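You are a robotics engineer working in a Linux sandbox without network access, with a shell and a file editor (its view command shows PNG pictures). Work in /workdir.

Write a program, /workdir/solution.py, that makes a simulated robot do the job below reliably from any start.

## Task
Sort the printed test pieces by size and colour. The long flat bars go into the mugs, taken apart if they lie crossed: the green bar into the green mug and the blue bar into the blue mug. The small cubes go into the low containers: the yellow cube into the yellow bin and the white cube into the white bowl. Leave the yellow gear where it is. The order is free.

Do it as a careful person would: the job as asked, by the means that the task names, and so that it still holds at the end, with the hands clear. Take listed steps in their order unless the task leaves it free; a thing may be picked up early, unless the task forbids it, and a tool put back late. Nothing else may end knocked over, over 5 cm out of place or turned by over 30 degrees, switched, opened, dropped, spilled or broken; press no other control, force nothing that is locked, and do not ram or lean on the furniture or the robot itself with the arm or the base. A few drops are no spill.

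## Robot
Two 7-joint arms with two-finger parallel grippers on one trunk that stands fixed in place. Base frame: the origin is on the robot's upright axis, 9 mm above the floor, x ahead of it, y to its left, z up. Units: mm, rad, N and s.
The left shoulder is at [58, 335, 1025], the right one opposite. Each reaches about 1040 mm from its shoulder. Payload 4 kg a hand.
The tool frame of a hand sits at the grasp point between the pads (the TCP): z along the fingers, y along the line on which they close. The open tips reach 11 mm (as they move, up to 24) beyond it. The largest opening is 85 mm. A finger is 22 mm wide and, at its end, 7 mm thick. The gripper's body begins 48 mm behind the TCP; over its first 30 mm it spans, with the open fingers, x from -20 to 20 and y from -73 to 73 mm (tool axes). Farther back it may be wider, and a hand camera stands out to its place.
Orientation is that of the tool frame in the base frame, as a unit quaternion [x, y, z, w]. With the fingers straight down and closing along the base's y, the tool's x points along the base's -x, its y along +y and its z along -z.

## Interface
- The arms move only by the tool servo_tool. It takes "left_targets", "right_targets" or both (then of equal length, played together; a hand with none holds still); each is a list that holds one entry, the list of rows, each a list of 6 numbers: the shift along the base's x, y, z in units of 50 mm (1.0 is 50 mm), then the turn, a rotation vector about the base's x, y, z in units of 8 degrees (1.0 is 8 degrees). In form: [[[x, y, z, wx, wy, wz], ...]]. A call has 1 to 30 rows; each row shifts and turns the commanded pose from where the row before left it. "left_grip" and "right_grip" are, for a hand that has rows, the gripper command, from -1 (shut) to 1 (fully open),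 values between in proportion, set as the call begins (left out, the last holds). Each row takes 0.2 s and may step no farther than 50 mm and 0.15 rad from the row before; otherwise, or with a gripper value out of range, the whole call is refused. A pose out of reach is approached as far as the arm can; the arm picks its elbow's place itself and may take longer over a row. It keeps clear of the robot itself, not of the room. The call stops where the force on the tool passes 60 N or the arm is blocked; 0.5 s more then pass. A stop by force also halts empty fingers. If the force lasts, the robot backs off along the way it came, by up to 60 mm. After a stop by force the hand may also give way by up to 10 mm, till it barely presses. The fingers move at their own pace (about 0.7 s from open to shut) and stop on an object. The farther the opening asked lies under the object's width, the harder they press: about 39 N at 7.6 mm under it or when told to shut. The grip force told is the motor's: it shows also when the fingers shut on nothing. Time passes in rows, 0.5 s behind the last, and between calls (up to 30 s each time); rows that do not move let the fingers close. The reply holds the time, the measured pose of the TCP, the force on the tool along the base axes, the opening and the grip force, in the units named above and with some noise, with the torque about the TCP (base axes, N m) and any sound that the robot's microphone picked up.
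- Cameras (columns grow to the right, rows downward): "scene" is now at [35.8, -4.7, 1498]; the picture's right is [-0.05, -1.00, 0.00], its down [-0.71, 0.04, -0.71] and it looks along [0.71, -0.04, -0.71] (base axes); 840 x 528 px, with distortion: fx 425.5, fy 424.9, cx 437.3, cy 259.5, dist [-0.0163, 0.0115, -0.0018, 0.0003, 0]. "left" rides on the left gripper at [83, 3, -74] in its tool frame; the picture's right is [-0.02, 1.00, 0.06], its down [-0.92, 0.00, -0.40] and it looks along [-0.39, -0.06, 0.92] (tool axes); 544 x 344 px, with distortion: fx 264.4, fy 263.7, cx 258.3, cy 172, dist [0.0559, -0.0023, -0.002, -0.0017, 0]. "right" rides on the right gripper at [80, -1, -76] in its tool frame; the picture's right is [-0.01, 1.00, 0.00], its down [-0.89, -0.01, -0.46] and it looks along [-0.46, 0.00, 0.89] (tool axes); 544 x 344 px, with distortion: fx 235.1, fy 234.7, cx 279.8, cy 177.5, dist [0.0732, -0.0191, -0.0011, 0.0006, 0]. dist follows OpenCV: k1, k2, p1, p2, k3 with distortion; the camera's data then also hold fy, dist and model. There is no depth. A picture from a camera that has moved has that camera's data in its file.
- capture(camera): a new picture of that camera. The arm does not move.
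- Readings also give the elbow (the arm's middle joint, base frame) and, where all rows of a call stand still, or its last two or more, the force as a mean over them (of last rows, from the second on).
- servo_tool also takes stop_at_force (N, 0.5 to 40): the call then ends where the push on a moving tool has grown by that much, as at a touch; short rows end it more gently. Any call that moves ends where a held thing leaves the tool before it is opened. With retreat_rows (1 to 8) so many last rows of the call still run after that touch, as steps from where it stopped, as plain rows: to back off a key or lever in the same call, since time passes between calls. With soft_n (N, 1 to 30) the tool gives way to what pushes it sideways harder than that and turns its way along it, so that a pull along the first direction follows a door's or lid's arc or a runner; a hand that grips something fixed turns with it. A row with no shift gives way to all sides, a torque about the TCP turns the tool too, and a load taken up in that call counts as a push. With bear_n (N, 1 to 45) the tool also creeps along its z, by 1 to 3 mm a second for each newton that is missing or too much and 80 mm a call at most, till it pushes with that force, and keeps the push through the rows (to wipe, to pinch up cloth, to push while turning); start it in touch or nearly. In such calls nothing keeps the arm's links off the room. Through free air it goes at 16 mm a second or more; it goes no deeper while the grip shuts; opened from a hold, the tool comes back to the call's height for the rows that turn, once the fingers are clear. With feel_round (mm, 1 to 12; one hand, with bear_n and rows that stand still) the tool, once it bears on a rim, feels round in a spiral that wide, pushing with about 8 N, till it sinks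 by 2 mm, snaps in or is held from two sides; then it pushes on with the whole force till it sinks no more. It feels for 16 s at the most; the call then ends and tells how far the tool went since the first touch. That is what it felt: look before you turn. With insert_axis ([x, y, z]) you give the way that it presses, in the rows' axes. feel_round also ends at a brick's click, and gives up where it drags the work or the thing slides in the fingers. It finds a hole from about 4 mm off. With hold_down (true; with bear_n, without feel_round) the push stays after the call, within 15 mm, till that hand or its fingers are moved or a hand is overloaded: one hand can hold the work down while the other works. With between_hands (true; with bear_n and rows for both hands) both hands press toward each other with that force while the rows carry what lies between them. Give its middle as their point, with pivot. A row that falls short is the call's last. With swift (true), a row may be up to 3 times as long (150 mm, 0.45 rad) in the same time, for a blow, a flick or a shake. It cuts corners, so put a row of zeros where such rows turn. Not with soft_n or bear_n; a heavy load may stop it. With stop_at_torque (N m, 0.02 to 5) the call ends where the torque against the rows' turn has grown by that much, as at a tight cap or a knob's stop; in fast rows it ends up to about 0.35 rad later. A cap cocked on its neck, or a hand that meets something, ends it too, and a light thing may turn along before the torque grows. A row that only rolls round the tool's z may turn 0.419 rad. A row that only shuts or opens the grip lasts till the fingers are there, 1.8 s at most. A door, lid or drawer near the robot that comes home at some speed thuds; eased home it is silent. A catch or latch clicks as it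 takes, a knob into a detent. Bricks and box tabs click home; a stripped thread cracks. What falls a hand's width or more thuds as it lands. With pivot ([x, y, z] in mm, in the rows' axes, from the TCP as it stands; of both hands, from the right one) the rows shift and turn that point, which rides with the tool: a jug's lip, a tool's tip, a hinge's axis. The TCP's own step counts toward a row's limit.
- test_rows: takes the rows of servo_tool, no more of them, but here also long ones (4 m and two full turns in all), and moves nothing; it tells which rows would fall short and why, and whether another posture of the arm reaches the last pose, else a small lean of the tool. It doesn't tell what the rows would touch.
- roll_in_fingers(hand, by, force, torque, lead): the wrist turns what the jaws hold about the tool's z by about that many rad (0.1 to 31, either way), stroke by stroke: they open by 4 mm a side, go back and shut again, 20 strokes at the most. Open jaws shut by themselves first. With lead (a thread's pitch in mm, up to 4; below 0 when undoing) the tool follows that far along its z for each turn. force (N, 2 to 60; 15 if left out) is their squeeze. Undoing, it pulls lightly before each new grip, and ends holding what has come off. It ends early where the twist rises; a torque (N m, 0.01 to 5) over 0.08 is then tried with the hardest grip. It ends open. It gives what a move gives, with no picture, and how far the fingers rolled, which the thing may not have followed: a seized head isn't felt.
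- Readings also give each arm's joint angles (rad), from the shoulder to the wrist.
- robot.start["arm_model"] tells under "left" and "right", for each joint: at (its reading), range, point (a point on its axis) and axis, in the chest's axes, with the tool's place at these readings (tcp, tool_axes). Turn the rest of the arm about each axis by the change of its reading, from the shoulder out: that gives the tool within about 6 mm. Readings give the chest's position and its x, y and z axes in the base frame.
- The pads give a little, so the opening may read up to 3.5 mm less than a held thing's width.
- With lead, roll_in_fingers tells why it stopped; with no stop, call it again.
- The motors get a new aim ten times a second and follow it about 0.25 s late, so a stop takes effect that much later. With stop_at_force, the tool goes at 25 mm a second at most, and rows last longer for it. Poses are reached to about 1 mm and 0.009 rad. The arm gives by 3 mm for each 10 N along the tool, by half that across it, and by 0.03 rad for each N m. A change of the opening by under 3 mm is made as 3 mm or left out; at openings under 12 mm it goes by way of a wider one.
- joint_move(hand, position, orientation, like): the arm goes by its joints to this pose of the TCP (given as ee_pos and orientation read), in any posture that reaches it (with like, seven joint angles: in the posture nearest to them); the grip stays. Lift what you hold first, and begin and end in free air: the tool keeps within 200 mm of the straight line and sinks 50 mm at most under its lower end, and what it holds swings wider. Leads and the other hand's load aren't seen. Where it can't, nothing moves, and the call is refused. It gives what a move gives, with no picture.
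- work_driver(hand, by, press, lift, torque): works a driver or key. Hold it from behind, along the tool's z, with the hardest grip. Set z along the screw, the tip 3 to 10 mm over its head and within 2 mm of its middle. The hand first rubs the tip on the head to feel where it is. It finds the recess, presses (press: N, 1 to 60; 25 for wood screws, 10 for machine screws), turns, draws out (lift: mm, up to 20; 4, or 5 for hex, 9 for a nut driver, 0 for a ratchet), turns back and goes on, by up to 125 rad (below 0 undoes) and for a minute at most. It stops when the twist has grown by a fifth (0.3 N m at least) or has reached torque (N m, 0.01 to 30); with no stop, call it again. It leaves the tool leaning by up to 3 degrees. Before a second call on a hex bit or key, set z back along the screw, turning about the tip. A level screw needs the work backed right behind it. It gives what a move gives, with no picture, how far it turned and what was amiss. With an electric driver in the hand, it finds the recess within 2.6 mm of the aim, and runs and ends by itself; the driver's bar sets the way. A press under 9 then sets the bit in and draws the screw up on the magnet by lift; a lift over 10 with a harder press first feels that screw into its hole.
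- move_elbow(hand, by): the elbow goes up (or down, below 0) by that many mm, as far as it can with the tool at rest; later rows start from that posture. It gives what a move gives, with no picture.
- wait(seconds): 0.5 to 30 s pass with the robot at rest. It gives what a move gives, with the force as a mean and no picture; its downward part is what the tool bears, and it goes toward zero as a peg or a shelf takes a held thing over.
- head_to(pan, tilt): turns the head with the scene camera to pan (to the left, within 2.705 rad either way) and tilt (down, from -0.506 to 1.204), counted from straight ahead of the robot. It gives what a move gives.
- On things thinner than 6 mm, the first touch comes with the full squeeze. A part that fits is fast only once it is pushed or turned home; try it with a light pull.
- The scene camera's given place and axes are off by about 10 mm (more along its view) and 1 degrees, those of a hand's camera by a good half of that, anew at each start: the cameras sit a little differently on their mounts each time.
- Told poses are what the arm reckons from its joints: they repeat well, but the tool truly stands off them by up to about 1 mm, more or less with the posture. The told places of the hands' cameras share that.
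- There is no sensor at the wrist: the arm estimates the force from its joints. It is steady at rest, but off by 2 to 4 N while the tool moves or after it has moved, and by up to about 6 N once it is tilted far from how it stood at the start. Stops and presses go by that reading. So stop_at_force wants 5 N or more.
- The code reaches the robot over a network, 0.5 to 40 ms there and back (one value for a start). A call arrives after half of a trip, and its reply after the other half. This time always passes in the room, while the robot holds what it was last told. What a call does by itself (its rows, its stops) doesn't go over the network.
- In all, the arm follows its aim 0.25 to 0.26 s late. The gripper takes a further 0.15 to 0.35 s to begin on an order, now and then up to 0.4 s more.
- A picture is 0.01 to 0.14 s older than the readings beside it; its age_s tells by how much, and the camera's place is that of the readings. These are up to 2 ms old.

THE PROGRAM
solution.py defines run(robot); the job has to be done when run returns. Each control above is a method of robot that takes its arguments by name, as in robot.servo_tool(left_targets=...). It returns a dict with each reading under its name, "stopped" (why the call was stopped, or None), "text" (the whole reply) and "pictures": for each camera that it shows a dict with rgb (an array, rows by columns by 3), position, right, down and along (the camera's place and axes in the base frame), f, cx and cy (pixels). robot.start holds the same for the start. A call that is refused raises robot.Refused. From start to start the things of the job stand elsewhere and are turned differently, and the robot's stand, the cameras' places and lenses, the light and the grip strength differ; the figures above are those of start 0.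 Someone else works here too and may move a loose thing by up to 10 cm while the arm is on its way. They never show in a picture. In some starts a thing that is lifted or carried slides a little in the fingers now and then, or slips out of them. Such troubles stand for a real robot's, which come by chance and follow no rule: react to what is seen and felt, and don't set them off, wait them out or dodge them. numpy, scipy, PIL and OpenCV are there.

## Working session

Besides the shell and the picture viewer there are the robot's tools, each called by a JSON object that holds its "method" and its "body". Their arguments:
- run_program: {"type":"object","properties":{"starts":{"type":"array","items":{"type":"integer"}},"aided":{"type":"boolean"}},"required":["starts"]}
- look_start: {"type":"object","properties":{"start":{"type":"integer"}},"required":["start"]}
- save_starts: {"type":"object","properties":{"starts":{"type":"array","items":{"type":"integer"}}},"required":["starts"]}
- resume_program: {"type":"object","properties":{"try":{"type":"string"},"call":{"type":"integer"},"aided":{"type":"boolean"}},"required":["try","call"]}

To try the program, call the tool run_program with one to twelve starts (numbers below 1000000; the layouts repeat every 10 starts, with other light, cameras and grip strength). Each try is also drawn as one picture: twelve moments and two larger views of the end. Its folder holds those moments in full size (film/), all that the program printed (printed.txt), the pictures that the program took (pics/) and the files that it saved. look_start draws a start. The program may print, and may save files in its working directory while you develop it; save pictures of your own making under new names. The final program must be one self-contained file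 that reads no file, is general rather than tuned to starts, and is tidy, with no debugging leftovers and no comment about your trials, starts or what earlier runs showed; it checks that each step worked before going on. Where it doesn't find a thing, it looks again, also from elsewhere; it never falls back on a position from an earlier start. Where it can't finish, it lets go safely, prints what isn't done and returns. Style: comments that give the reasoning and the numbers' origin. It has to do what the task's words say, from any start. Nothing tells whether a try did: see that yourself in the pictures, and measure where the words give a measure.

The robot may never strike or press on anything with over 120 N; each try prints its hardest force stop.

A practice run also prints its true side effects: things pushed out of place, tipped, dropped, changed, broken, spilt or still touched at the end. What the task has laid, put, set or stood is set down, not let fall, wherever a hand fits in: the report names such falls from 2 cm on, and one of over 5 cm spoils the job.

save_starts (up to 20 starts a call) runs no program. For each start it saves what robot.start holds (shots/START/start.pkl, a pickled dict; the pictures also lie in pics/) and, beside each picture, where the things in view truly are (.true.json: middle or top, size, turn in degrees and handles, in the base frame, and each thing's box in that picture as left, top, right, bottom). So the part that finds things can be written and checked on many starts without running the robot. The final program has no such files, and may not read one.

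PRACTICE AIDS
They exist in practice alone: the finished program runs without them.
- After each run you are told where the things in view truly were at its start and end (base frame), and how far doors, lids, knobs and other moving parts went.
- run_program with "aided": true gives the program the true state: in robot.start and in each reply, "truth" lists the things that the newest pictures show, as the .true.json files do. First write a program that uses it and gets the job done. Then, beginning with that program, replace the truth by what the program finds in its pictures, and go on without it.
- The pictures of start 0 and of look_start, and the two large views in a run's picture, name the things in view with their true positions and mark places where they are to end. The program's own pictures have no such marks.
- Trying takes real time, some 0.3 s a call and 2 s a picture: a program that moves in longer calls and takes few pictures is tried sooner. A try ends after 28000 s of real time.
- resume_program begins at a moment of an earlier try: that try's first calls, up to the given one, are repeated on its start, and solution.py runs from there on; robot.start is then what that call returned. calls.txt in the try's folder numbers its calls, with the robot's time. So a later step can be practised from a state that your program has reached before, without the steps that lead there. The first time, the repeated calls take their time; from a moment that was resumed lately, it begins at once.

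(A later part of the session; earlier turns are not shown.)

View /workdir/tmp/a.png

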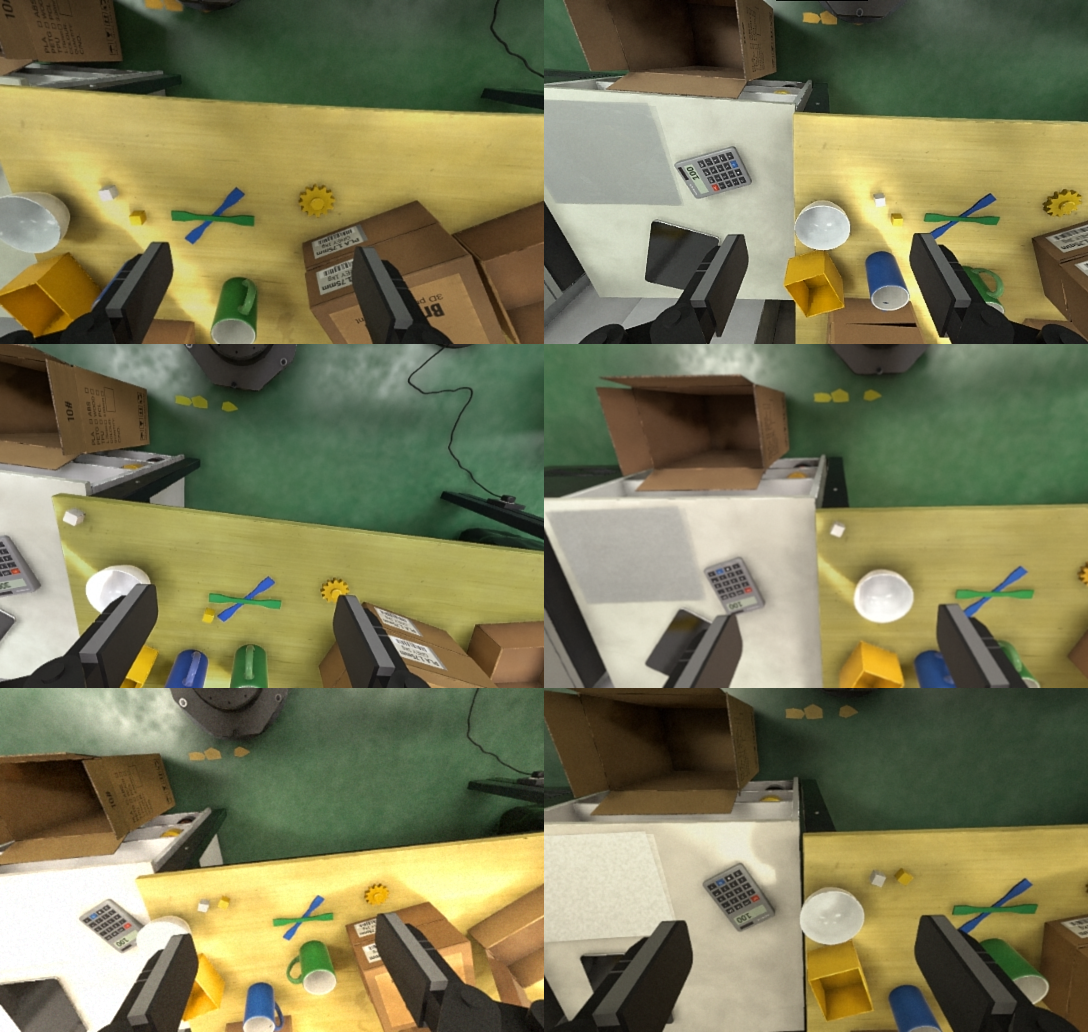

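```bash
cd /workdir; cat > lib0.py <<'EOF'
import numpy as np, cv2, pickle, time
from scipy.spatial.transform import Rotation as Rot
def frame(z,x):
    z=np.array(z,float); z/=np.linalg.norm(z); x=np.array(x,float); x-=z*(x@z); x/=np.linalg.norm(x)
    return np.c_[x,np.cross(z,x),z]
class B:
    def __init__(s,robot): s.r=robot; s.last=robot.start
    def pose(s,h): return np.array(s.last[h+'_ee_pos']),Rot.from_quat(s.last[h+'_orientation']).as_matrix()
    def rows(s,h,p,R,step=40,ang=0.14):
        p0,R0=s.pose(h)
        if R is None: R=R0
        d=np.array(p,float)-p0; w=Rot.from_matrix(R@R0.T).as_rotvec()
        n=int(max(1,np.ceil(np.linalg.norm(d)/step),np.ceil(np.linalg.norm(w)/ang)))
        return [list(map(float,np.r_[d/n/50,w/n/np.radians(8)]))]*n
    def go(s,h,p,R=None,step=40,grip=None,**k):
        rows=s.rows(h,p,R,step)
        for i in range(0,len(rows),30):
            a={h+'_targets':[rows[i:i+30]]}
            if grip is not None: a[h+'_grip']=grip/42.5-1
            s.last=s.r.servo_tool(**a,**k)
            if s.last['stopped']: print('STOP',s.last['stopped']); break
        return s.last
    def grip(s,h,w):
        s.last=s.r.servo_tool(**{h+'_targets':[[[0]*6]],h+'_grip':w/42.5-1}); return s.last
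    def show(s,h,tag=''):
        l=s.last; print(tag,l['time_s'],l[h+'_ee_pos'],l[h+'_ft_force'],l[h+'_gripper_width'],l[h+'_grasp_force'],l[h+'_joint angles'],list(l['pictures']))
EOF
cat lib0.py > solution.py; cat >> solution.py <<'EOF'
def run(robot):
    b=B(robot)
    print([m for m in dir(robot) if not m.startswith('_')])
    D=frame([0,0,-1],[-1,0,0])
    b.go('left',[300,480,1100],D); b.show('left'); print(b.last['text']); print(b.last.keys())
    b.go('right',[300,-480,1100],D); b.show('right')
    c=robot.capture(camera='scene'); print(c.keys(), c['text'])
    t=robot.test_rows(right_targets=[[[8,4,-4,0,0,0],[4,0,0,0,0,0]]]); print(t)
    b.go('right',[530,-50,900],D)
    for w in (0,20,40,60,85):
        b.go('right',[530,-50,780],D,grip=w)
        b.grip('right',w)
        b.go('right',[530,-50,740],D,step=2,stop_at_force=6); b.show('right',f'touch {w}')
        if w==0: print(b.last['text'])
    b.go('right',[450,-50,1000],D)
    b.go('right',[400,-50,1150],frame([0,1,0],[0.7,0,-0.7])); b.show('right')
    for w in (85,40,20):
        b.grip('right',w); robot.capture(camera='scene')
    b.go('right',[400,-50,1150],frame([0,1,0],[-0.7,0,-0.7])); b.show('right'); robot.capture(camera='scene')
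EOF
```

```text
(no output)
```

{"method": "run_program", "body": {"starts": [0], "aided": true}}

```text
start 0: the program ran to its end; ended at 50 s after 30 calls; force stops 0; side effects: none; picture: runs/002_start0/film.png
truly, at the start (base frame, mm): test bar middle [667.0, 136.0, 747.0], turned -94.0 degrees; mug middle [828.0, 185.0, 789.0], turned 154.0 degrees; test bar middle [667.0, 136.0, 743.0], turned -44.0 degrees; mug middle [818.0, -22.0, 789.0], turned -3.0 degrees; test cube middle [665.0, 0.0, 751.0], turned -88.0 degrees; parts bin middle [825.0, -179.0, 779.0], turned 112.0 degrees; test cube middle [615.0, -41.0, 751.0], turned -171.0 degrees; rice bowl middle [652.0, -158.0, 769.0], turned -105.0 degrees; printed gear middle [628.0, 318.0, 751.0], turned -94.0 degrees; boxed spool middle [766.0, 439.0, 845.0], turned -61.0 degrees; boxed spool middle [766.0, 439.0, 776.0], turned -63.0 degrees
truly, at the end (base frame, mm): test bar middle [667.0, 136.0, 747.0], turned -94.0 degrees; mug middle [828.0, 185.0, 789.0], turned 154.0 degrees; test bar middle [667.0, 136.0, 743.0], turned -44.0 degrees; mug middle [818.0, -22.0, 789.0], turned -3.0 degrees; test cube middle [665.0, 0.0, 751.0], turned -88.0 degrees; parts bin middle [825.0, -179.0, 779.0], turned 112.0 degrees; test cube middle [615.0, -41.0, 751.0], turned -171.0 degrees; rice bowl middle [652.0, -158.0, 769.0], turned -105.0 degrees
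es on the row's line, as far along as the tool got
touch 0 17.0 [530.0, -49.8, 765.0] [-1.2, -1.3, 3.9] 0.0 30.1 [0.087, 1.086, -0.892, 1.447, 0.916, 1.059, 1.957] []
time_s: 17.0
left_ee_pos: [299.7, 480.2, 1099.7]
left_orientation: [0.0, 1.0, 0.0, 0.0]
left_ft_force: [-0.7, -0.6, 0.5]
left_wrist_torque: [0.1, -0.07, 0.06]
left_gripper_width: 85.1
left_grasp_force: 0.0
left_joint angles: [-1.773, 0.614, -2.0, 1.73, 0.555, 1.679, 2.902]
left_elbow: [-2.0, 560.2, 1372.1]
right_ee_pos: [530.0, -49.8, 765.0]
right_orientation: [0.001, 1.0, -0.002, 0.0]
right_ft_force: [-1.2, -1.3, 3.9]
right_wrist_torque: [0.19, -0.2, 0.12]
right_gripper_width: 0.0
right_grasp_force: 30.1
right_joint angles: [0.087, 1.086, -0.892, 1.447, 0.916, 1.059, 1.957]
right_elbow: [429.1, -305.1, 1225.1]
right joints allow a turn about the tool's z of: [6.283, -1.222]
chest position: [-0.0, -0.0, 1024.8]
chest axes: [[1.0, 0.0, 0.0], [0.0, 1.0, 0.0], [0.0, 0.0, 1.0]]
head pan, tilt: [-0.051, 0.787]
stopped in row 10 (right hand): the force on the tool changed by as much as was asked; the commanded pose now lies on the row's line, as far along as the tool got
STOP stopped in row 10 (right hand): the force on the tool changed by as much as was asked; the commanded pose now lies on the row's line, as far along as the tool got
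touch 20 21.5 [530.2, -49.8, 765.3] [-0.5, 0.5, 2.6] 20.1 0.4 [0.084, 1.084, -0.892, 1.452, 0.913, 1.049, 1.962] []
STOP stopped in row 10 (right hand): the force on the tool changed by as much as was asked; the commanded pose now lies on the row's line, as far along as the tool got
touch 40 25.9 [529.8, -49.5, 763.8] [0.2, 0.4, 2.3] 39.9 0.0 [0.093, 1.084, -0.883, 1.447, 0.911, 1.052, 1.962] []
STOP stopped in row 12 (right hand): the force on the tool changed by as much as was asked; the commanded pose now lies on the row's line, as far along as the tool got
touch 60 30.8 [530.0, -49.7, 760.0] [-0.2, -0.5, 2.6] 60.0 0.6 [0.089, 1.089, -0.88, 1.452, 0.911, 1.038, 1.965] []
STOP stopped in row 18 (right hand): the force on the tool changed by as much as was asked; the commanded pose now lies on the row's line, as far along as the tool got
touch 85 36.7 [530.2, -49.8, 752.2] [-0.2, 1.2, 2.2] 85.1 0.1 [0.098, 1.098, -0.864, 1.45, 0.915, 1.028, 1.96] []
 43.6 [400.1, -50.5, 1149.8] [-1.7, 2.7, 3.9] 84.7 0.1 [-0.93, 1.223, -1.681, 2.126, 2.562, -0.372, 2.602] []
 50.0 [400.5, -50.5, 1150.1] [-2.8, 3.9, 5.3] 20.1 0.1 [-0.934, 0.948, -1.41, 2.122, 2.039, -0.675, 1.513] []
```

```bash
cd /workdir; head -c 4500 runs/002_start0/printed.txt; ls -R runs/002_start0; cat runs/002_start0/calls.txt | cut -c1-150 | head -12
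```

```text
['Refused', 'start']
 2.5 [298.9, 480.3, 1099.9] [-0.6, -0.8, 0.7] 85.1 0.0 [-1.778, 0.616, -2.004, 1.731, 0.555, 1.679, 2.902] []
time_s: 2.5
left_ee_pos: [298.9, 480.3, 1099.9]
left_orientation: [0.0, 1.0, 0.0, 0.001]
left_ft_force: [-0.6, -0.8, 0.7]
left_wrist_torque: [0.17, -0.04, 0.09]
left_gripper_width: 85.1
left_grasp_force: 0.0
left_joint angles: [-1.778, 0.616, -2.004, 1.731, 0.555, 1.679, 2.902]
left_elbow: [-3.1, 559.9, 1372.1]
right_ee_pos: [435.5, -147.0, 1081.8]
right_orientation: [0.0, 1.0, 0.0, 0.0]
right_ft_force: [-1.2, -0.1, 0.2]
right_wrist_torque: [0.14, -0.36, -0.14]
right_gripper_width: 85.1
right_grasp_force: 0.0
right_joint angles: [-0.052, 0.332, -0.714, 1.428, 0.215, 1.463, 2.484]
right_elbow: [192.0, -344.0, 1423.9]
left joints allow a turn about the tool's z of: [0.698, -6.283]
chest position: [-0.0, -0.0, 1024.8]
chest axes: [[1.0, 0.0001, 0.0], [-0.0001, 1.0, 0.0], [0.0, 0.0, 1.0]]
head pan, tilt: [-0.051, 0.787]
dict_keys(['stopped', 'text', 'time_s', 'left_ee_pos', 'left_orientation', 'left_ft_force', 'left_wrist_torque', 'left_gripper_width', 'left_grasp_force', 'left_joint angles', 'left_elbow', 'right_ee_pos', 'right_orientation', 'right_ft_force', 'right_wrist_torque', 'right_gripper_width', 'right_grasp_force', 'right_joint angles', 'right_elbow', "left joints allow a turn about the tool's z of", 'chest position', 'chest axes', 'head pan, tilt', 'truth', 'pictures'])
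 7.0 [299.4, -480.6, 1099.8] [1.0, 1.9, -0.8] 85.1 0.0 [-1.738, 0.661, -2.032, 1.73, 0.588, 1.712, 2.843] []
dict_keys(['stopped', 'text', 'taken', 'truth', 'pictures']) taken
{'stopped': None, 'text': 'right hand would fall short: row 2 (row 2: joint 4, 7 at its end (1 is at the shoulder); short by 130.0 mm and 0.0 rad; no clear posture reaches the last pose from here)', 'right hand would fall short': 'row 2 (row 2: joint 4, 7 at its end (1 is at the shoulder); short by 130.0 mm and 0.0 rad; no clear posture reaches the last pose from here)', 'truth': [{'name': 'test bar', 'centre': [667.0, 136.0, 747.0], 'size': [150.0, 20.0, 4.0], 'yaw': -94.0, 'tilt': 0, 'foot_top_z': [745.0, 749.0]}, {'name': 'mug', 'centre': [828.0, 185.0, 789.0], 'size': [116.0, 78.0, 95.0], 'yaw': 154.0, 'tilt': 0, 'foot_top_z': [741.0, 836.0], 'handles': [[780.0, 208.0, 797.0]]}, {'name': 'test bar', 'centre': [667.0, 136.0, 743.0], 'size': [150.0, 20.0, 4.0], 'yaw': -44.0, 'tilt': 0, 'foot_top_z': [741.0, 745.0]}, {'name': 'mug', 'centre': [818.0, -22.0, 789.0], 'size': [116.0, 78.0, 95.0], 'yaw': -3.0, 'tilt': 0, 'foot_top_z': [741.0, 836.0], 'handles': [[872.0, -25.0, 797.0]]}, {'name': 'test cube', 'centre': [665.0, 0.0, 751.0], 'size': [20.0, 20.0, 20.0], 'yaw': -88.0, 'tilt': 0, 'foot_top_z': [741.0, 761.0]}, {'name': 'parts bin', 'centre': [825.0, -179.0, 779.0], 'size': [96.0, 118.0, 75.0], 'yaw': 112.0, 'tilt': 0, 'foot_top_z': [741.0, 816.0]}, {'name': 'test cube', 'centre': [615.0, -41.0, 751.0], 'size': [20.0, 20.0, 20.0], 'yaw': -171.0, 'tilt': 0, 'foot_top_z': [741.0, 761.0]}, {'name': 'rice bowl', 'centre': [652.0, -158.0, 769.0], 'size': [111.0, 108.0, 56.0], 'yaw': -105.0, 'tilt': 0, 'foot_top_z': [741.0, 797.0]}], 'pictures': {}}
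STOP stopped in row 10 (right hand): the force on the tool changed by as much as was asked; the commanded pose now lies on the row's line, as far along as the tool got
touch 0 17.0 [530.0, -49.8, 765.0] [-1.2, -1.3, 3.9] 0.0 30.1 [0.087, 1.086, -0.892, 1.447, 0.916, 1.059, 1.957] []
time_s: 17.0
left_ee_pos: [299.7, 480.2, 1099.7]
left_orientation: [0.0, 1.0, 0.0, 0.0]
left_ft_force: [-0.7, -0.6, 0.5]
left_wrist_torque: [0.1, -0.07, 0.06]
left_gripper_width: 85.1
left_grasp_force: 0.0
left_joint angles: [-1.773, 0.614, -2.0, 1.73, 0.555, 1.679, 2.902]
left_elbow: [-2.0, 560.2, 1372.1]
right_ee_pos: [530.0, -49.8, 765.0]
right_orientation: [0.001, 1.0, -0.002, 0.0]
right_ft_force: [-1.2, -1.3, 3.9]
right_wrist_torque: [0.19, -0.2, 0.12]
right_gripper_width: 0.0
right_grasp_force: 30.1
right_joint angles: [0.087, 1.086, -0.892, 1.447, 0.916, 1.059, 1.957]
right_elbow: [429.1, -305.1, 1225.1]
right joints allow a turn about the tool's z of: [6.283, -1.222]
chest position: [-0.0, -0.0, 1024.8]
chest axes: [[1.0, 0.0, 0.0], [0.0, 1.0, 0.0], [0.0, 0.0, 1.0]]
head pan, tilt: [-0.051, 0.787]
stopped in row 10 (right hand): the force on the tool changed by as much as was asked; the commanded pose now lies on the row's line, as far along as the tool got
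STOP stopped in row 10 (right hand): the force on the runs/002_start0:
calls.txt
film
film.png
pics
printed.txt
solution.py

runs/002_start0/film:
00_0s.png
01_7s.png
02_7s.png
03_19s.png
04_26s.png
05_32s.png
06_39s.png
07_44s.png
08_44s.png
09_47s.png
10_50s.png
11_50s.png

runs/002_start0/pics:
000_left.json
000_left.png
000_right.json
000_right.png
000_scene.json
000_scene.png
004_scene.json
004_scene.png
031_scene.json
031_scene.png
033_scene.json
033_scene.png
035_scene.json
035_scene.png
037_scene.json
037_scene.png
1 2.5 s servo_tool
2 7.0 s servo_tool
3 7.0 s capture
4 7.0 s test_rows
5 11.1 s servo_tool
6 13.8 s servo_tool
7 14.5 s servo_tool
8 17.0 s servo_tool
9 18.2 s servo_tool
10 18.9 s servo_tool
11 21.5 s servo_tool
12 22.7 s servo_tool
```

View /workdir/runs/002_start0/film.png

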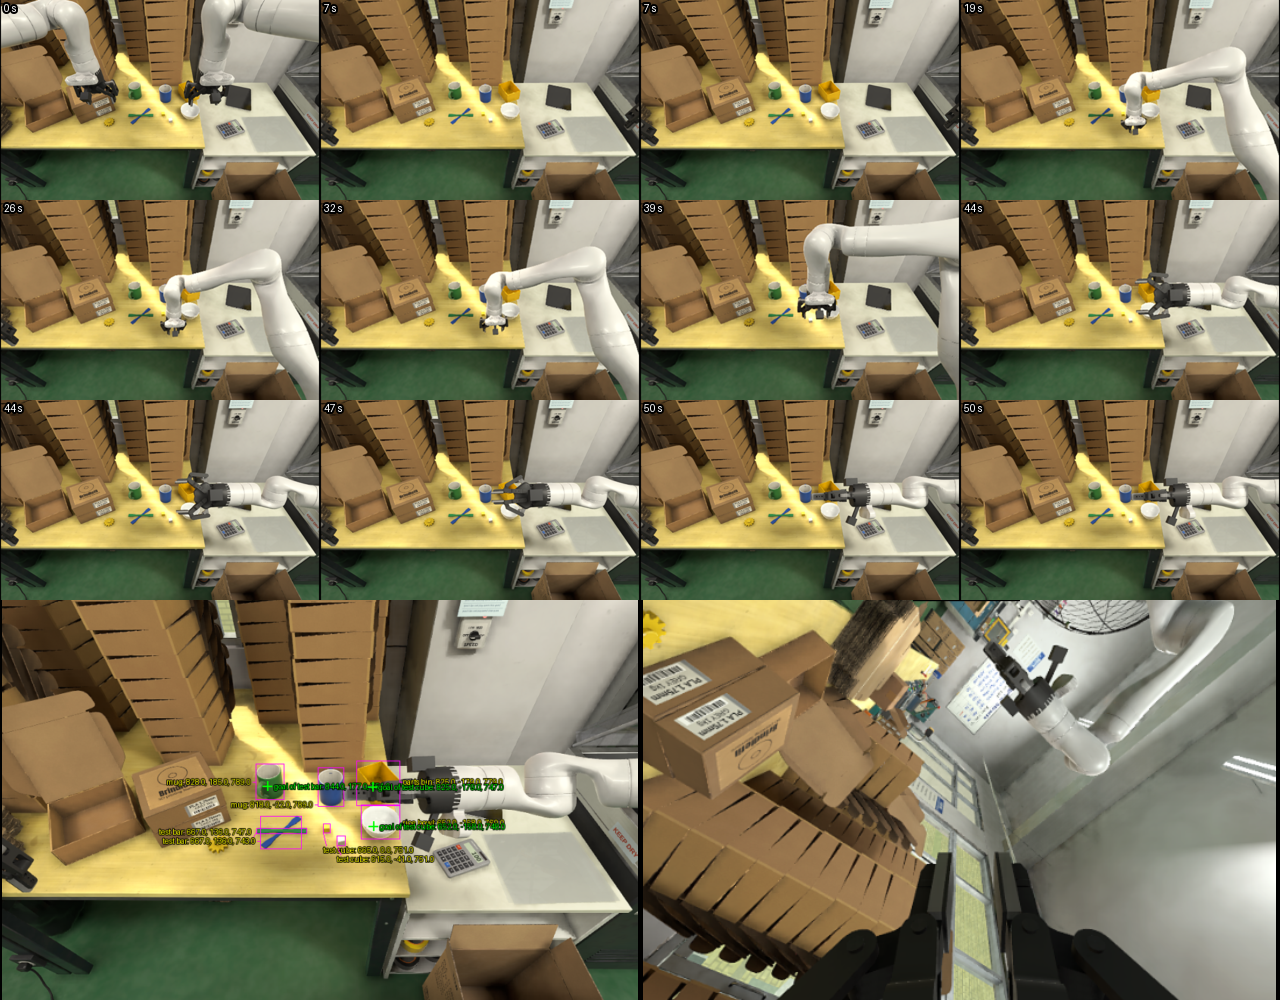

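```bash
cd /workdir; cat > tmp/geo.py <<'EOF'
import cv2,numpy as np,json,sys
sys.path.insert(0,'/workdir')
from lib0 import frame
def proj(c,P):
    R=np.array([c['right'],c['down'],c['along']]); q=(P-np.array(c['position']))@R.T
    x,y=q[...,0]/q[...,2],q[...,1]/q[...,2]; k1,k2,p1,p2,k3=c['dist']; r=x*x+y*y; g=1+k1*r+k2*r*r
    return np.stack([(x*g+2*p1*x*y+p2*(r+2*x*x))*c['f']+c['cx'],(y*g+p1*(r+2*y*y)+2*p2*x*y)*c['fy']+c['cy']],-1)
out=[]
for n,x,ax in (('031',[.7,0,-.7],1),('033',[.7,0,-.7],1),('035',[.7,0,-.7],1),('037',[-.7,0,-.7],0)):
    c=json.load(open(f'runs/002_start0/pics/{n}_scene.json')); im=cv2.imread(f'runs/002_start0/pics/{n}_scene.png')
    R=frame([0,1,0],x); s=2.5
    a,b=np.meshgrid(np.arange(50,-260,-1/s),np.arange(-130,130,1/s))
    P=np.array([400,-50,1150])+a[...,None]*R[:,2]+b[...,None]*R[:,ax]
    uv=proj(c,P).astype(np.float32); o=cv2.remap(im,uv[...,0],uv[...,1],cv2.INTER_CUBIC)
    o=(255*(o/255.)**0.7).astype(np.uint8)
    for z in range(-250,50,50): cv2.line(o,(int((50-z)*s),0),(int((50-z)*s),700),(0,0,255) if z==0 else (255,255,0),1)
    for z in range(-100,101,50): cv2.line(o,(0,int((130+z)*s)),(800,int((130+z)*s)),(0,0,255) if z==0 else (255,255,0),1)
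    out.append(o)
cv2.imwrite('tmp/a.png',np.vstack([np.hstack(out[:2]),np.hstack(out[2:])]))
EOF
python3 tmp/geo.py
```

```text
(no output)
```

View /workdir/tmp/a.png

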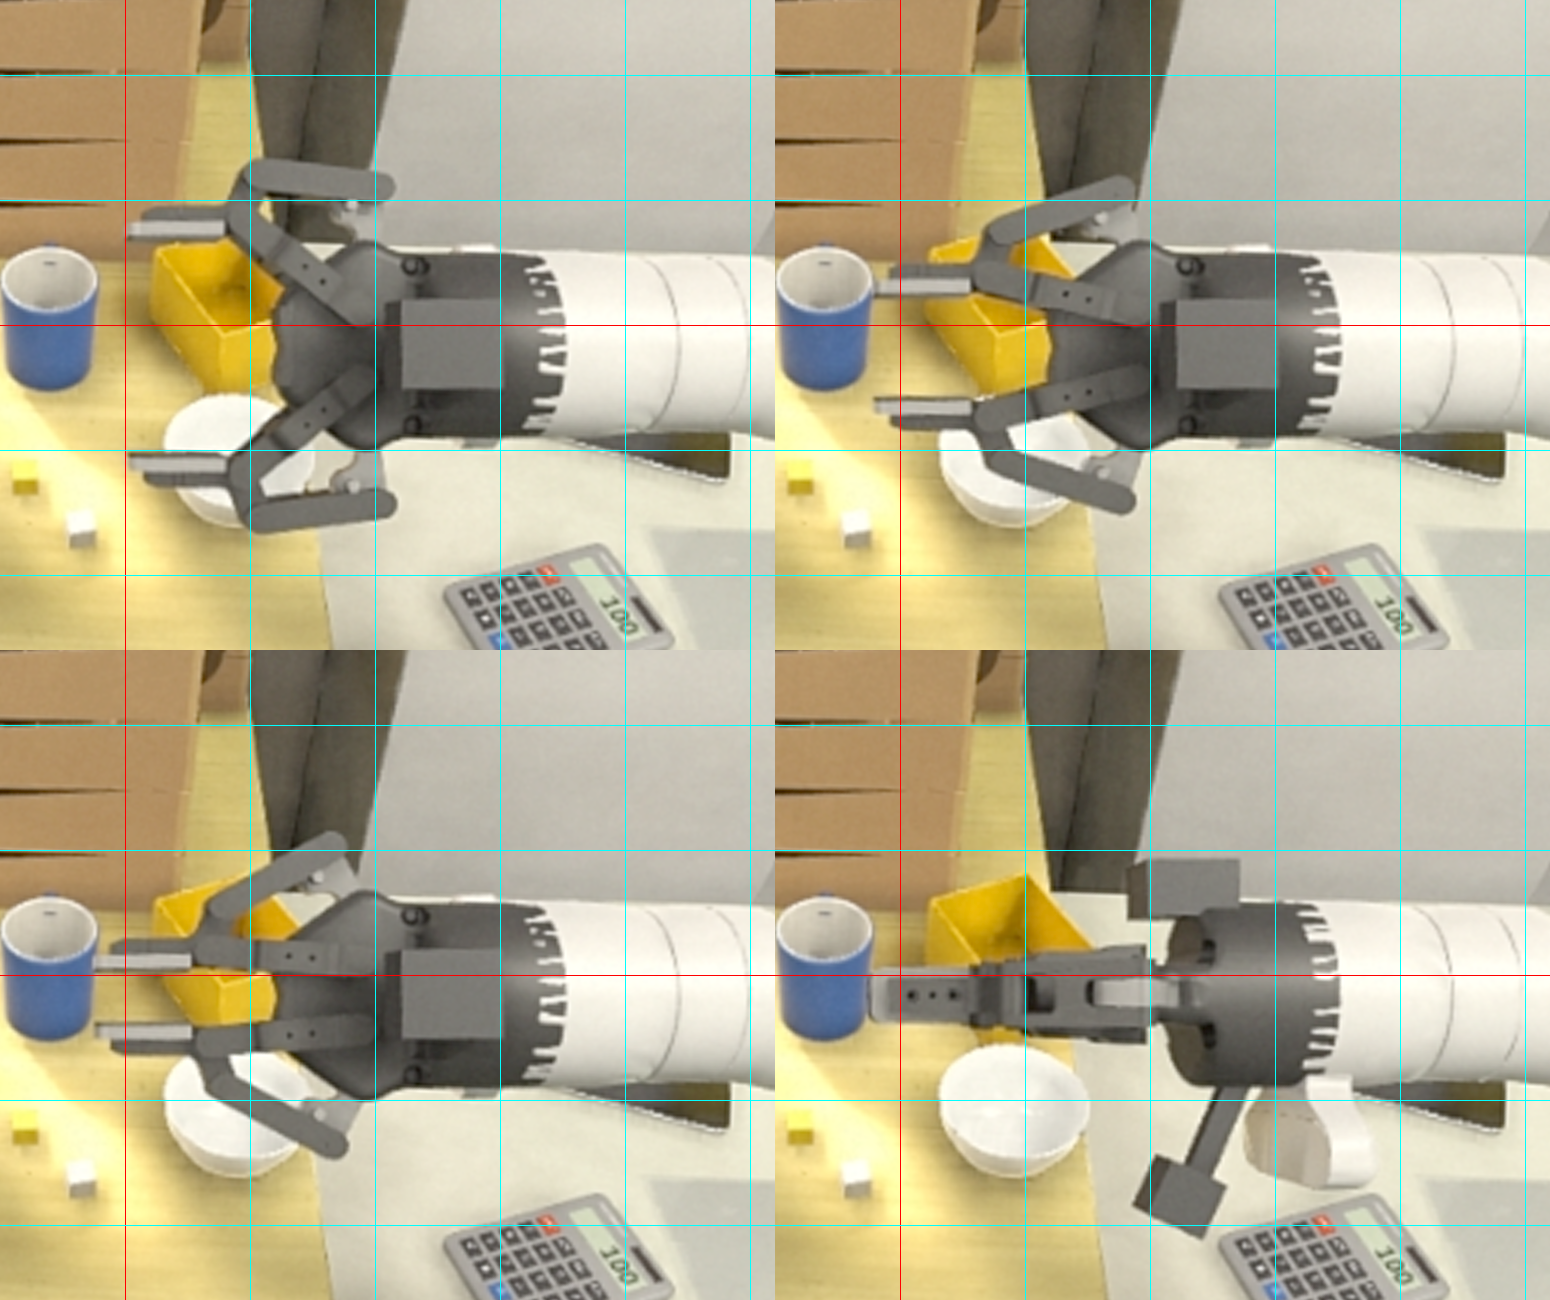

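```bash
cd /workdir; cat > aided.py <<'EOF'
import numpy as np, cv2, pickle, time, json
from scipy.spatial.transform import Rotation as Rot
rad=np.radians
def frame(psi,th):
    c,s,ct,st=np.cos(psi),np.sin(psi),np.cos(th),np.sin(th)
    return np.array([[ct*c,s,st*c],[ct*s,-c,st*s],[st,0,-ct]])
SH={'left':np.array([58,335,1025.]),'right':np.array([58,-335,1025.])}
SG={'left':1,'right':-1}
NAMES=['gbar','gmug','bbar','bmug','ycube','bin','wcube','bowl','gear']
Z=np.array([0,0,1.])
def wrap(a): return (a+np.pi)%(2*np.pi)-np.pi
class B:
    def __init__(s,robot):
        s.r=robot; s.last=robot.start; s.ang={'left':[-np.pi,0],'right':[np.pi,0]}; s.f=open('log.txt','w'); s.T={}; s.pics=[]
    def log(s,*a): print(*a,file=s.f,flush=True)
    def upd(s,rep):
        t=[x for x in rep['truth'] if x['name']!='boxed spool']
        if not s.T:
            s.T=dict(zip(NAMES,t)); return
        from scipy.optimize import linear_sum_assignment as lsa
        ks=list(s.T)
        if not t: return
        C=np.array([[np.linalg.norm(np.array(x['centre'])-s.T[k]['centre'])**.5+1e4*(x['name']!=s.T[k]['name']) for k in ks] for x in t])
        for i,j in zip(*lsa(C)):
            if C[i,j]>1e3: continue
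            x=t[i];k=ks[j]
            if C[i,j]>1.1 or abs(x['tilt']-s.T[k]['tilt'])>1:
                h=min(SH,key=lambda h:np.linalg.norm(s.pose(h)[0]-x['centre'])); p,R=s.pose(h)
                s.log('      *',k,x['centre'],x['yaw'],x['tilt'],x['foot_top_z'],'in tool',np.round(R.T@(x['centre']-p),1))
            s.T[k]=x
    def pose(s,h): return np.array(s.last[h+'_ee_pos']),Rot.from_quat(s.last[h+'_orientation']).as_matrix()
    def go(s,h,p,ang=None,step=35,grip=None,tag='',**k):
        p0,R0=s.pose(h); a0=np.array(s.ang[h]); a1=a0 if ang is None else np.array(ang)
        p=np.array(p,float)
        n=int(max(1,np.ceil(np.linalg.norm(p-p0)/step),np.ceil(np.linalg.norm(a1-a0)/0.125)))
        rows=[]
        for i in range(1,n+1):
            R=frame(*(a0+(a1-a0)*i/n)); w=Rot.from_matrix(R@R0.T).as_rotvec(); w*=min(1,0.149/(np.linalg.norm(w)+1e-9)); R0=Rot.from_rotvec(w).as_matrix()@R0
            rows.append(list(map(float,np.r_[(p-p0)/n/50,w/rad(8)])))
        for i in range(0,len(rows),30):
            a={h+'_targets':[rows[i:i+30]]}
            if grip is not None: a[h+'_grip']=grip/42.5-1
            s.last=s.r.servo_tool(**a,**k)
            if s.last['stopped']: s.log('STOP',s.last['stopped'][:90]); break
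        s.ang[h]=a1; q,R=s.pose(h); l=s.last
        s.log(tag,h,l['time_s'],np.round(p),np.round(np.degrees(a1)),'err',np.round(q-p,1),round(np.degrees(Rot.from_matrix(R@frame(*a1).T).magnitude()),1),'F',l[h+'_ft_force'],'w',l[h+'_gripper_width'],np.round(l[h+'_joint angles'],1),np.round(l[h+'_elbow']),[x for x in l['text'].split('\n')[22:] if not x.startswith('stopped')])
        s.upd(s.last)
    def grip(s,h,w):
        s.last=s.r.servo_tool(**{h+'_targets':[[[0]*6]],h+'_grip':w/42.5-1}); s.log('grip',s.last[h+'_gripper_width'],s.last[h+'_grasp_force'],s.last['text'].split('\n')[21:]); s.upd(s.last)
    def cap(s,c,tag):
        r=s.r.capture(camera=c); s.log('cap',c,tag); s.upd(r); p=dict(r['pictures'][c]); p['rgb']=cv2.imencode('.png',p['rgb'])[1]
        s.pics.append(dict(tag=tag,cam=c,pic=p,T=dict(s.T),last={k:v for k,v in s.last.items() if k not in('pictures','truth','text')}))
def reach(h,p,ang): return np.linalg.norm(p-309*frame(*ang)[:,2]-SH[h])
def park(b,h): b.go(h,[330,SG[h]*450,1080],[-SG[h]*rad(30),0],tag='park')
def look(b,h,c,tag,d=230):
    psi=np.arctan2(*(c-SH[h])[1::-1])
    for th in range(24,80,3):
        R=frame(psi,rad(th)); p=c-R@(np.array([80,0,-76])+d*np.array([-.35,0,.937]))
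        if reach(h,p,(psi,rad(th)))<700: break
    b.go(h,p,(psi,rad(th)),tag='look '+tag); b.cap(h,tag)
def mugc(t): y=rad(t['yaw']); return np.array([t['centre'][0]-18*np.cos(y),t['centre'][1]-18*np.sin(y),t['foot_top_z'][1]])
def top(t): return np.array([*t['centre'][:2],t['foot_top_z'][1]])
def cube(b,k,ck,zt):
    h='right'
    b.grip(h,85)
    look(b,h,top(b.T[ck]),ck)
    def place(c):
        c=np.array([*c[:2],zt+16]); psi=np.arctan2(*(c-SH[h])[1::-1])
        for th in range(0,60,2):
            a=(psi,rad(th)); p=c-frame(*a)@[0,0,20]+min(22,35*np.tan(rad(th)))*np.array([np.cos(psi),np.sin(psi),0])*(ck=='bin')
            if reach(h,p,a)<715: return p,a
    pp,pa=place(b.T[ck]['centre'])
    for it in range(3):
        c=np.array(b.T[k]['centre']); r=np.arctan2(*(c-SH[h])[1::-1]); psi=r+wrap(4*(rad(b.T[k]['yaw'])-r))/4
        for th in range(int(np.degrees(pa[1])),60,2):
            a=(psi,rad(th)); p=c-frame(*a)@[0,0,18]
            if reach(h,p+30*Z,a)<715: break
        z=frame(*a)[:,2]
        b.go(h,p-110*z,a,tag='hover'); b.cap(h,k); b.cap('scene','x')
        if np.linalg.norm(c-b.T[k]['centre'])<3: break
    b.go(h,p-30*z,grip=45,tag='pre'); b.go(h,p,step=5,stop_at_force=8,tag='down'); b.cap(h,k+' at'); b.grip(h,0)
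    b.go(h,p-60*z+70*Z,tag='lift'); b.cap(h,k+' held')
    look(b,h,top(b.T[ck]),ck+' held',d=200)
    pp,pa=place(b.T[ck]['centre']); z=frame(*pa)[:,2]
    b.go(h,pp-50*z+50*Z,pa,tag='over'); b.cap(h,ck+' over'); b.go(h,pp+12*Z,step=5,stop_at_force=8,tag='in'); b.go(h,pp-8*Z,step=2,stop_at_force=6,tag='touch'); b.cap(h,ck+' in')
    b.grip(h,32); b.go(h,pp-50*z+60*Z,step=15,tag='out'); b.grip(h,85)
    look(b,h,top(b.T[ck]),ck+' done')
def bar(b,k,ck,zt):
    h='left'
    b.grip(h,85)
    look(b,h,mugc(b.T[ck]),ck)
    for it in range(3):
        c=np.array(b.T[k]['centre']); psi=rad(-60)+wrap(2*(rad(b.T[k]['yaw'])-rad(-60)))/2
        g=np.array([c[0]+64*np.cos(psi),c[1]+64*np.sin(psi),zt])
        for th in range(0,40,2):
            a=(psi,rad(th)); p=g-frame(*a)@[0,0,23]+11*np.sin(rad(th))*Z
            if reach(h,p+20*Z,a)<718: break
        z=frame(*a)[:,2]
        for t2 in range(th,50,2):
            a2=(psi,rad(t2)); p2=g-150*frame(*a2)[:,2]-30*np.array([np.cos(psi),np.sin(psi),0])
            if reach(h,p2,a2)<715: break
        b.go(h,p2,a2,tag='hover'); b.cap(h,k); b.cap('scene','x')
        if np.linalg.norm(c-b.T[k]['centre'])<3: break
    b.go(h,p+20*Z,a,grip=38,tag='pre'); b.go(h,p-5*Z,step=2,stop_at_force=6,tag='down'); b.go(h,b.pose(h)[0]+2*Z,tag='back'); b.cap(h,k+' at'); b.grip(h,0)
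    b.go(h,p+20*Z,step=8,tag='lift0')
    b.go(h,[560,g[1],zt+250],tag='lift'); b.cap(h,k+' held'); b.cap('scene',k+' held')
    end=frame(*a).T@(np.array([c[0]-75*np.cos(psi),c[1]-75*np.sin(psi),c[2]])-p-2*Z)
    for it in range(3):
        m=mugc(b.T[ck]); ps=np.arctan2(*(m-SH[h])[1::-1]); pa=(ps,a[1]+rad(65)); u=np.array([np.cos(ps),np.sin(ps),0]); off=frame(*pa)@end
        b.go(h,m+30*Z-90*u-off,pa,tag='before'); b.cap(h,ck+' before'); b.cap('scene',ck+' before')
        b.go(h,m+20*Z-off,pa,tag='over'); b.cap(h,ck+' over'); b.cap('scene',ck+' over')
        if np.linalg.norm(m-mugc(b.T[ck]))<3: break
    b.go(h,m-72*Z-18*u-off,step=5,stop_at_force=6,tag='in'); b.go(h,m-95*Z-20*u-off,step=2,stop_at_force=5,tag='touch'); b.cap(h,ck+' in'); b.cap('scene',ck+' in')
    b.grip(h,40); b.go(h,b.pose(h)[0]-70*frame(*pa)[:,2]+30*Z,step=15,tag='out'); b.grip(h,85)
    look(b,h,mugc(b.T[ck]),ck+' done',d=260)
def run(robot):
    b=B(robot)
    try:
        b.upd=lambda r:None
        park(b,'left'); park(b,'right'); robot.head_to(pan=0.0,tilt=0.8)
        del b.upd
        b.cap('scene','survey'); zt=b.T['bin']['foot_top_z'][0]
        cube(b,'ycube','bin',zt); cube(b,'wcube','bowl',zt); park(b,'right'); b.cap('scene','survey2')
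        bar(b,'gbar','gmug',zt); bar(b,'bbar','bmug',zt); park(b,'left'); b.cap('scene','end')
    finally:
        pickle.dump(b.pics,open('pics.pkl','wb'))
EOF
cp aided.py solution.py
```

```text
(no output)
```

{"method": "run_program", "body": {"starts": [0], "aided": true}}

```text
start 0: the program ran to its end; ended at 159 s after 116 calls; force stops 0; side effects: yellow bin was pushed out of place; picture: runs/003_start0/film.png
truly, at the start (base frame, mm): test bar middle [667.0, 136.0, 747.0], turned -94.0 degrees; mug middle [828.0, 185.0, 789.0], turned 154.0 degrees; test bar middle [667.0, 136.0, 743.0], turned -44.0 degrees; mug middle [818.0, -22.0, 789.0], turned -3.0 degrees; test cube middle [665.0, 0.0, 751.0], turned -88.0 degrees; parts bin middle [825.0, -179.0, 779.0], turned 112.0 degrees; test cube middle [615.0, -41.0, 751.0], turned -171.0 degrees; rice bowl middle [652.0, -158.0, 769.0], turned -105.0 degrees; printed gear middle [628.0, 318.0, 751.0], turned -94.0 degrees; boxed spool middle [766.0, 439.0, 845.0], turned -61.0 degrees; boxed spool middle [766.0, 439.0, 776.0], turned -63.0 degrees
truly, at the end (base frame, mm): test bar middle [859.0, 176.0, 810.0], turned -12.0 degrees; mug middle [828.0, 185.0, 789.0], turned 154.0 degrees; test bar middle [813.0, -26.0, 810.0], turned -20.0 degrees; mug middle [818.0, -22.0, 789.0], turned -3.0 degrees; test cube middle [620.0, -38.0, 774.0], turned -77.0 degrees; parts bin middle [613.0, -38.0, 799.0], turned 109.0 degrees; rice bowl middle [652.0, -158.0, 769.0], turned -105.0 degrees
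truly, parts that move: mailer box lid turns from 0 (shut) to 150 (open) degrees: 110.5 at the start, 110.5 to 110.5 on the way, 110.5 at the end; mailer box lid turns from 0 (shut) to 150 (open) degrees: 110.5 at the start, 110.5 to 110.5 on the way, 110.5 at the end; mailer box lid turns from 0 (shut) to 150 (open) degrees: 112.1 at the start, 112.1 to 112.1 on the way, 112.1 at the end
```

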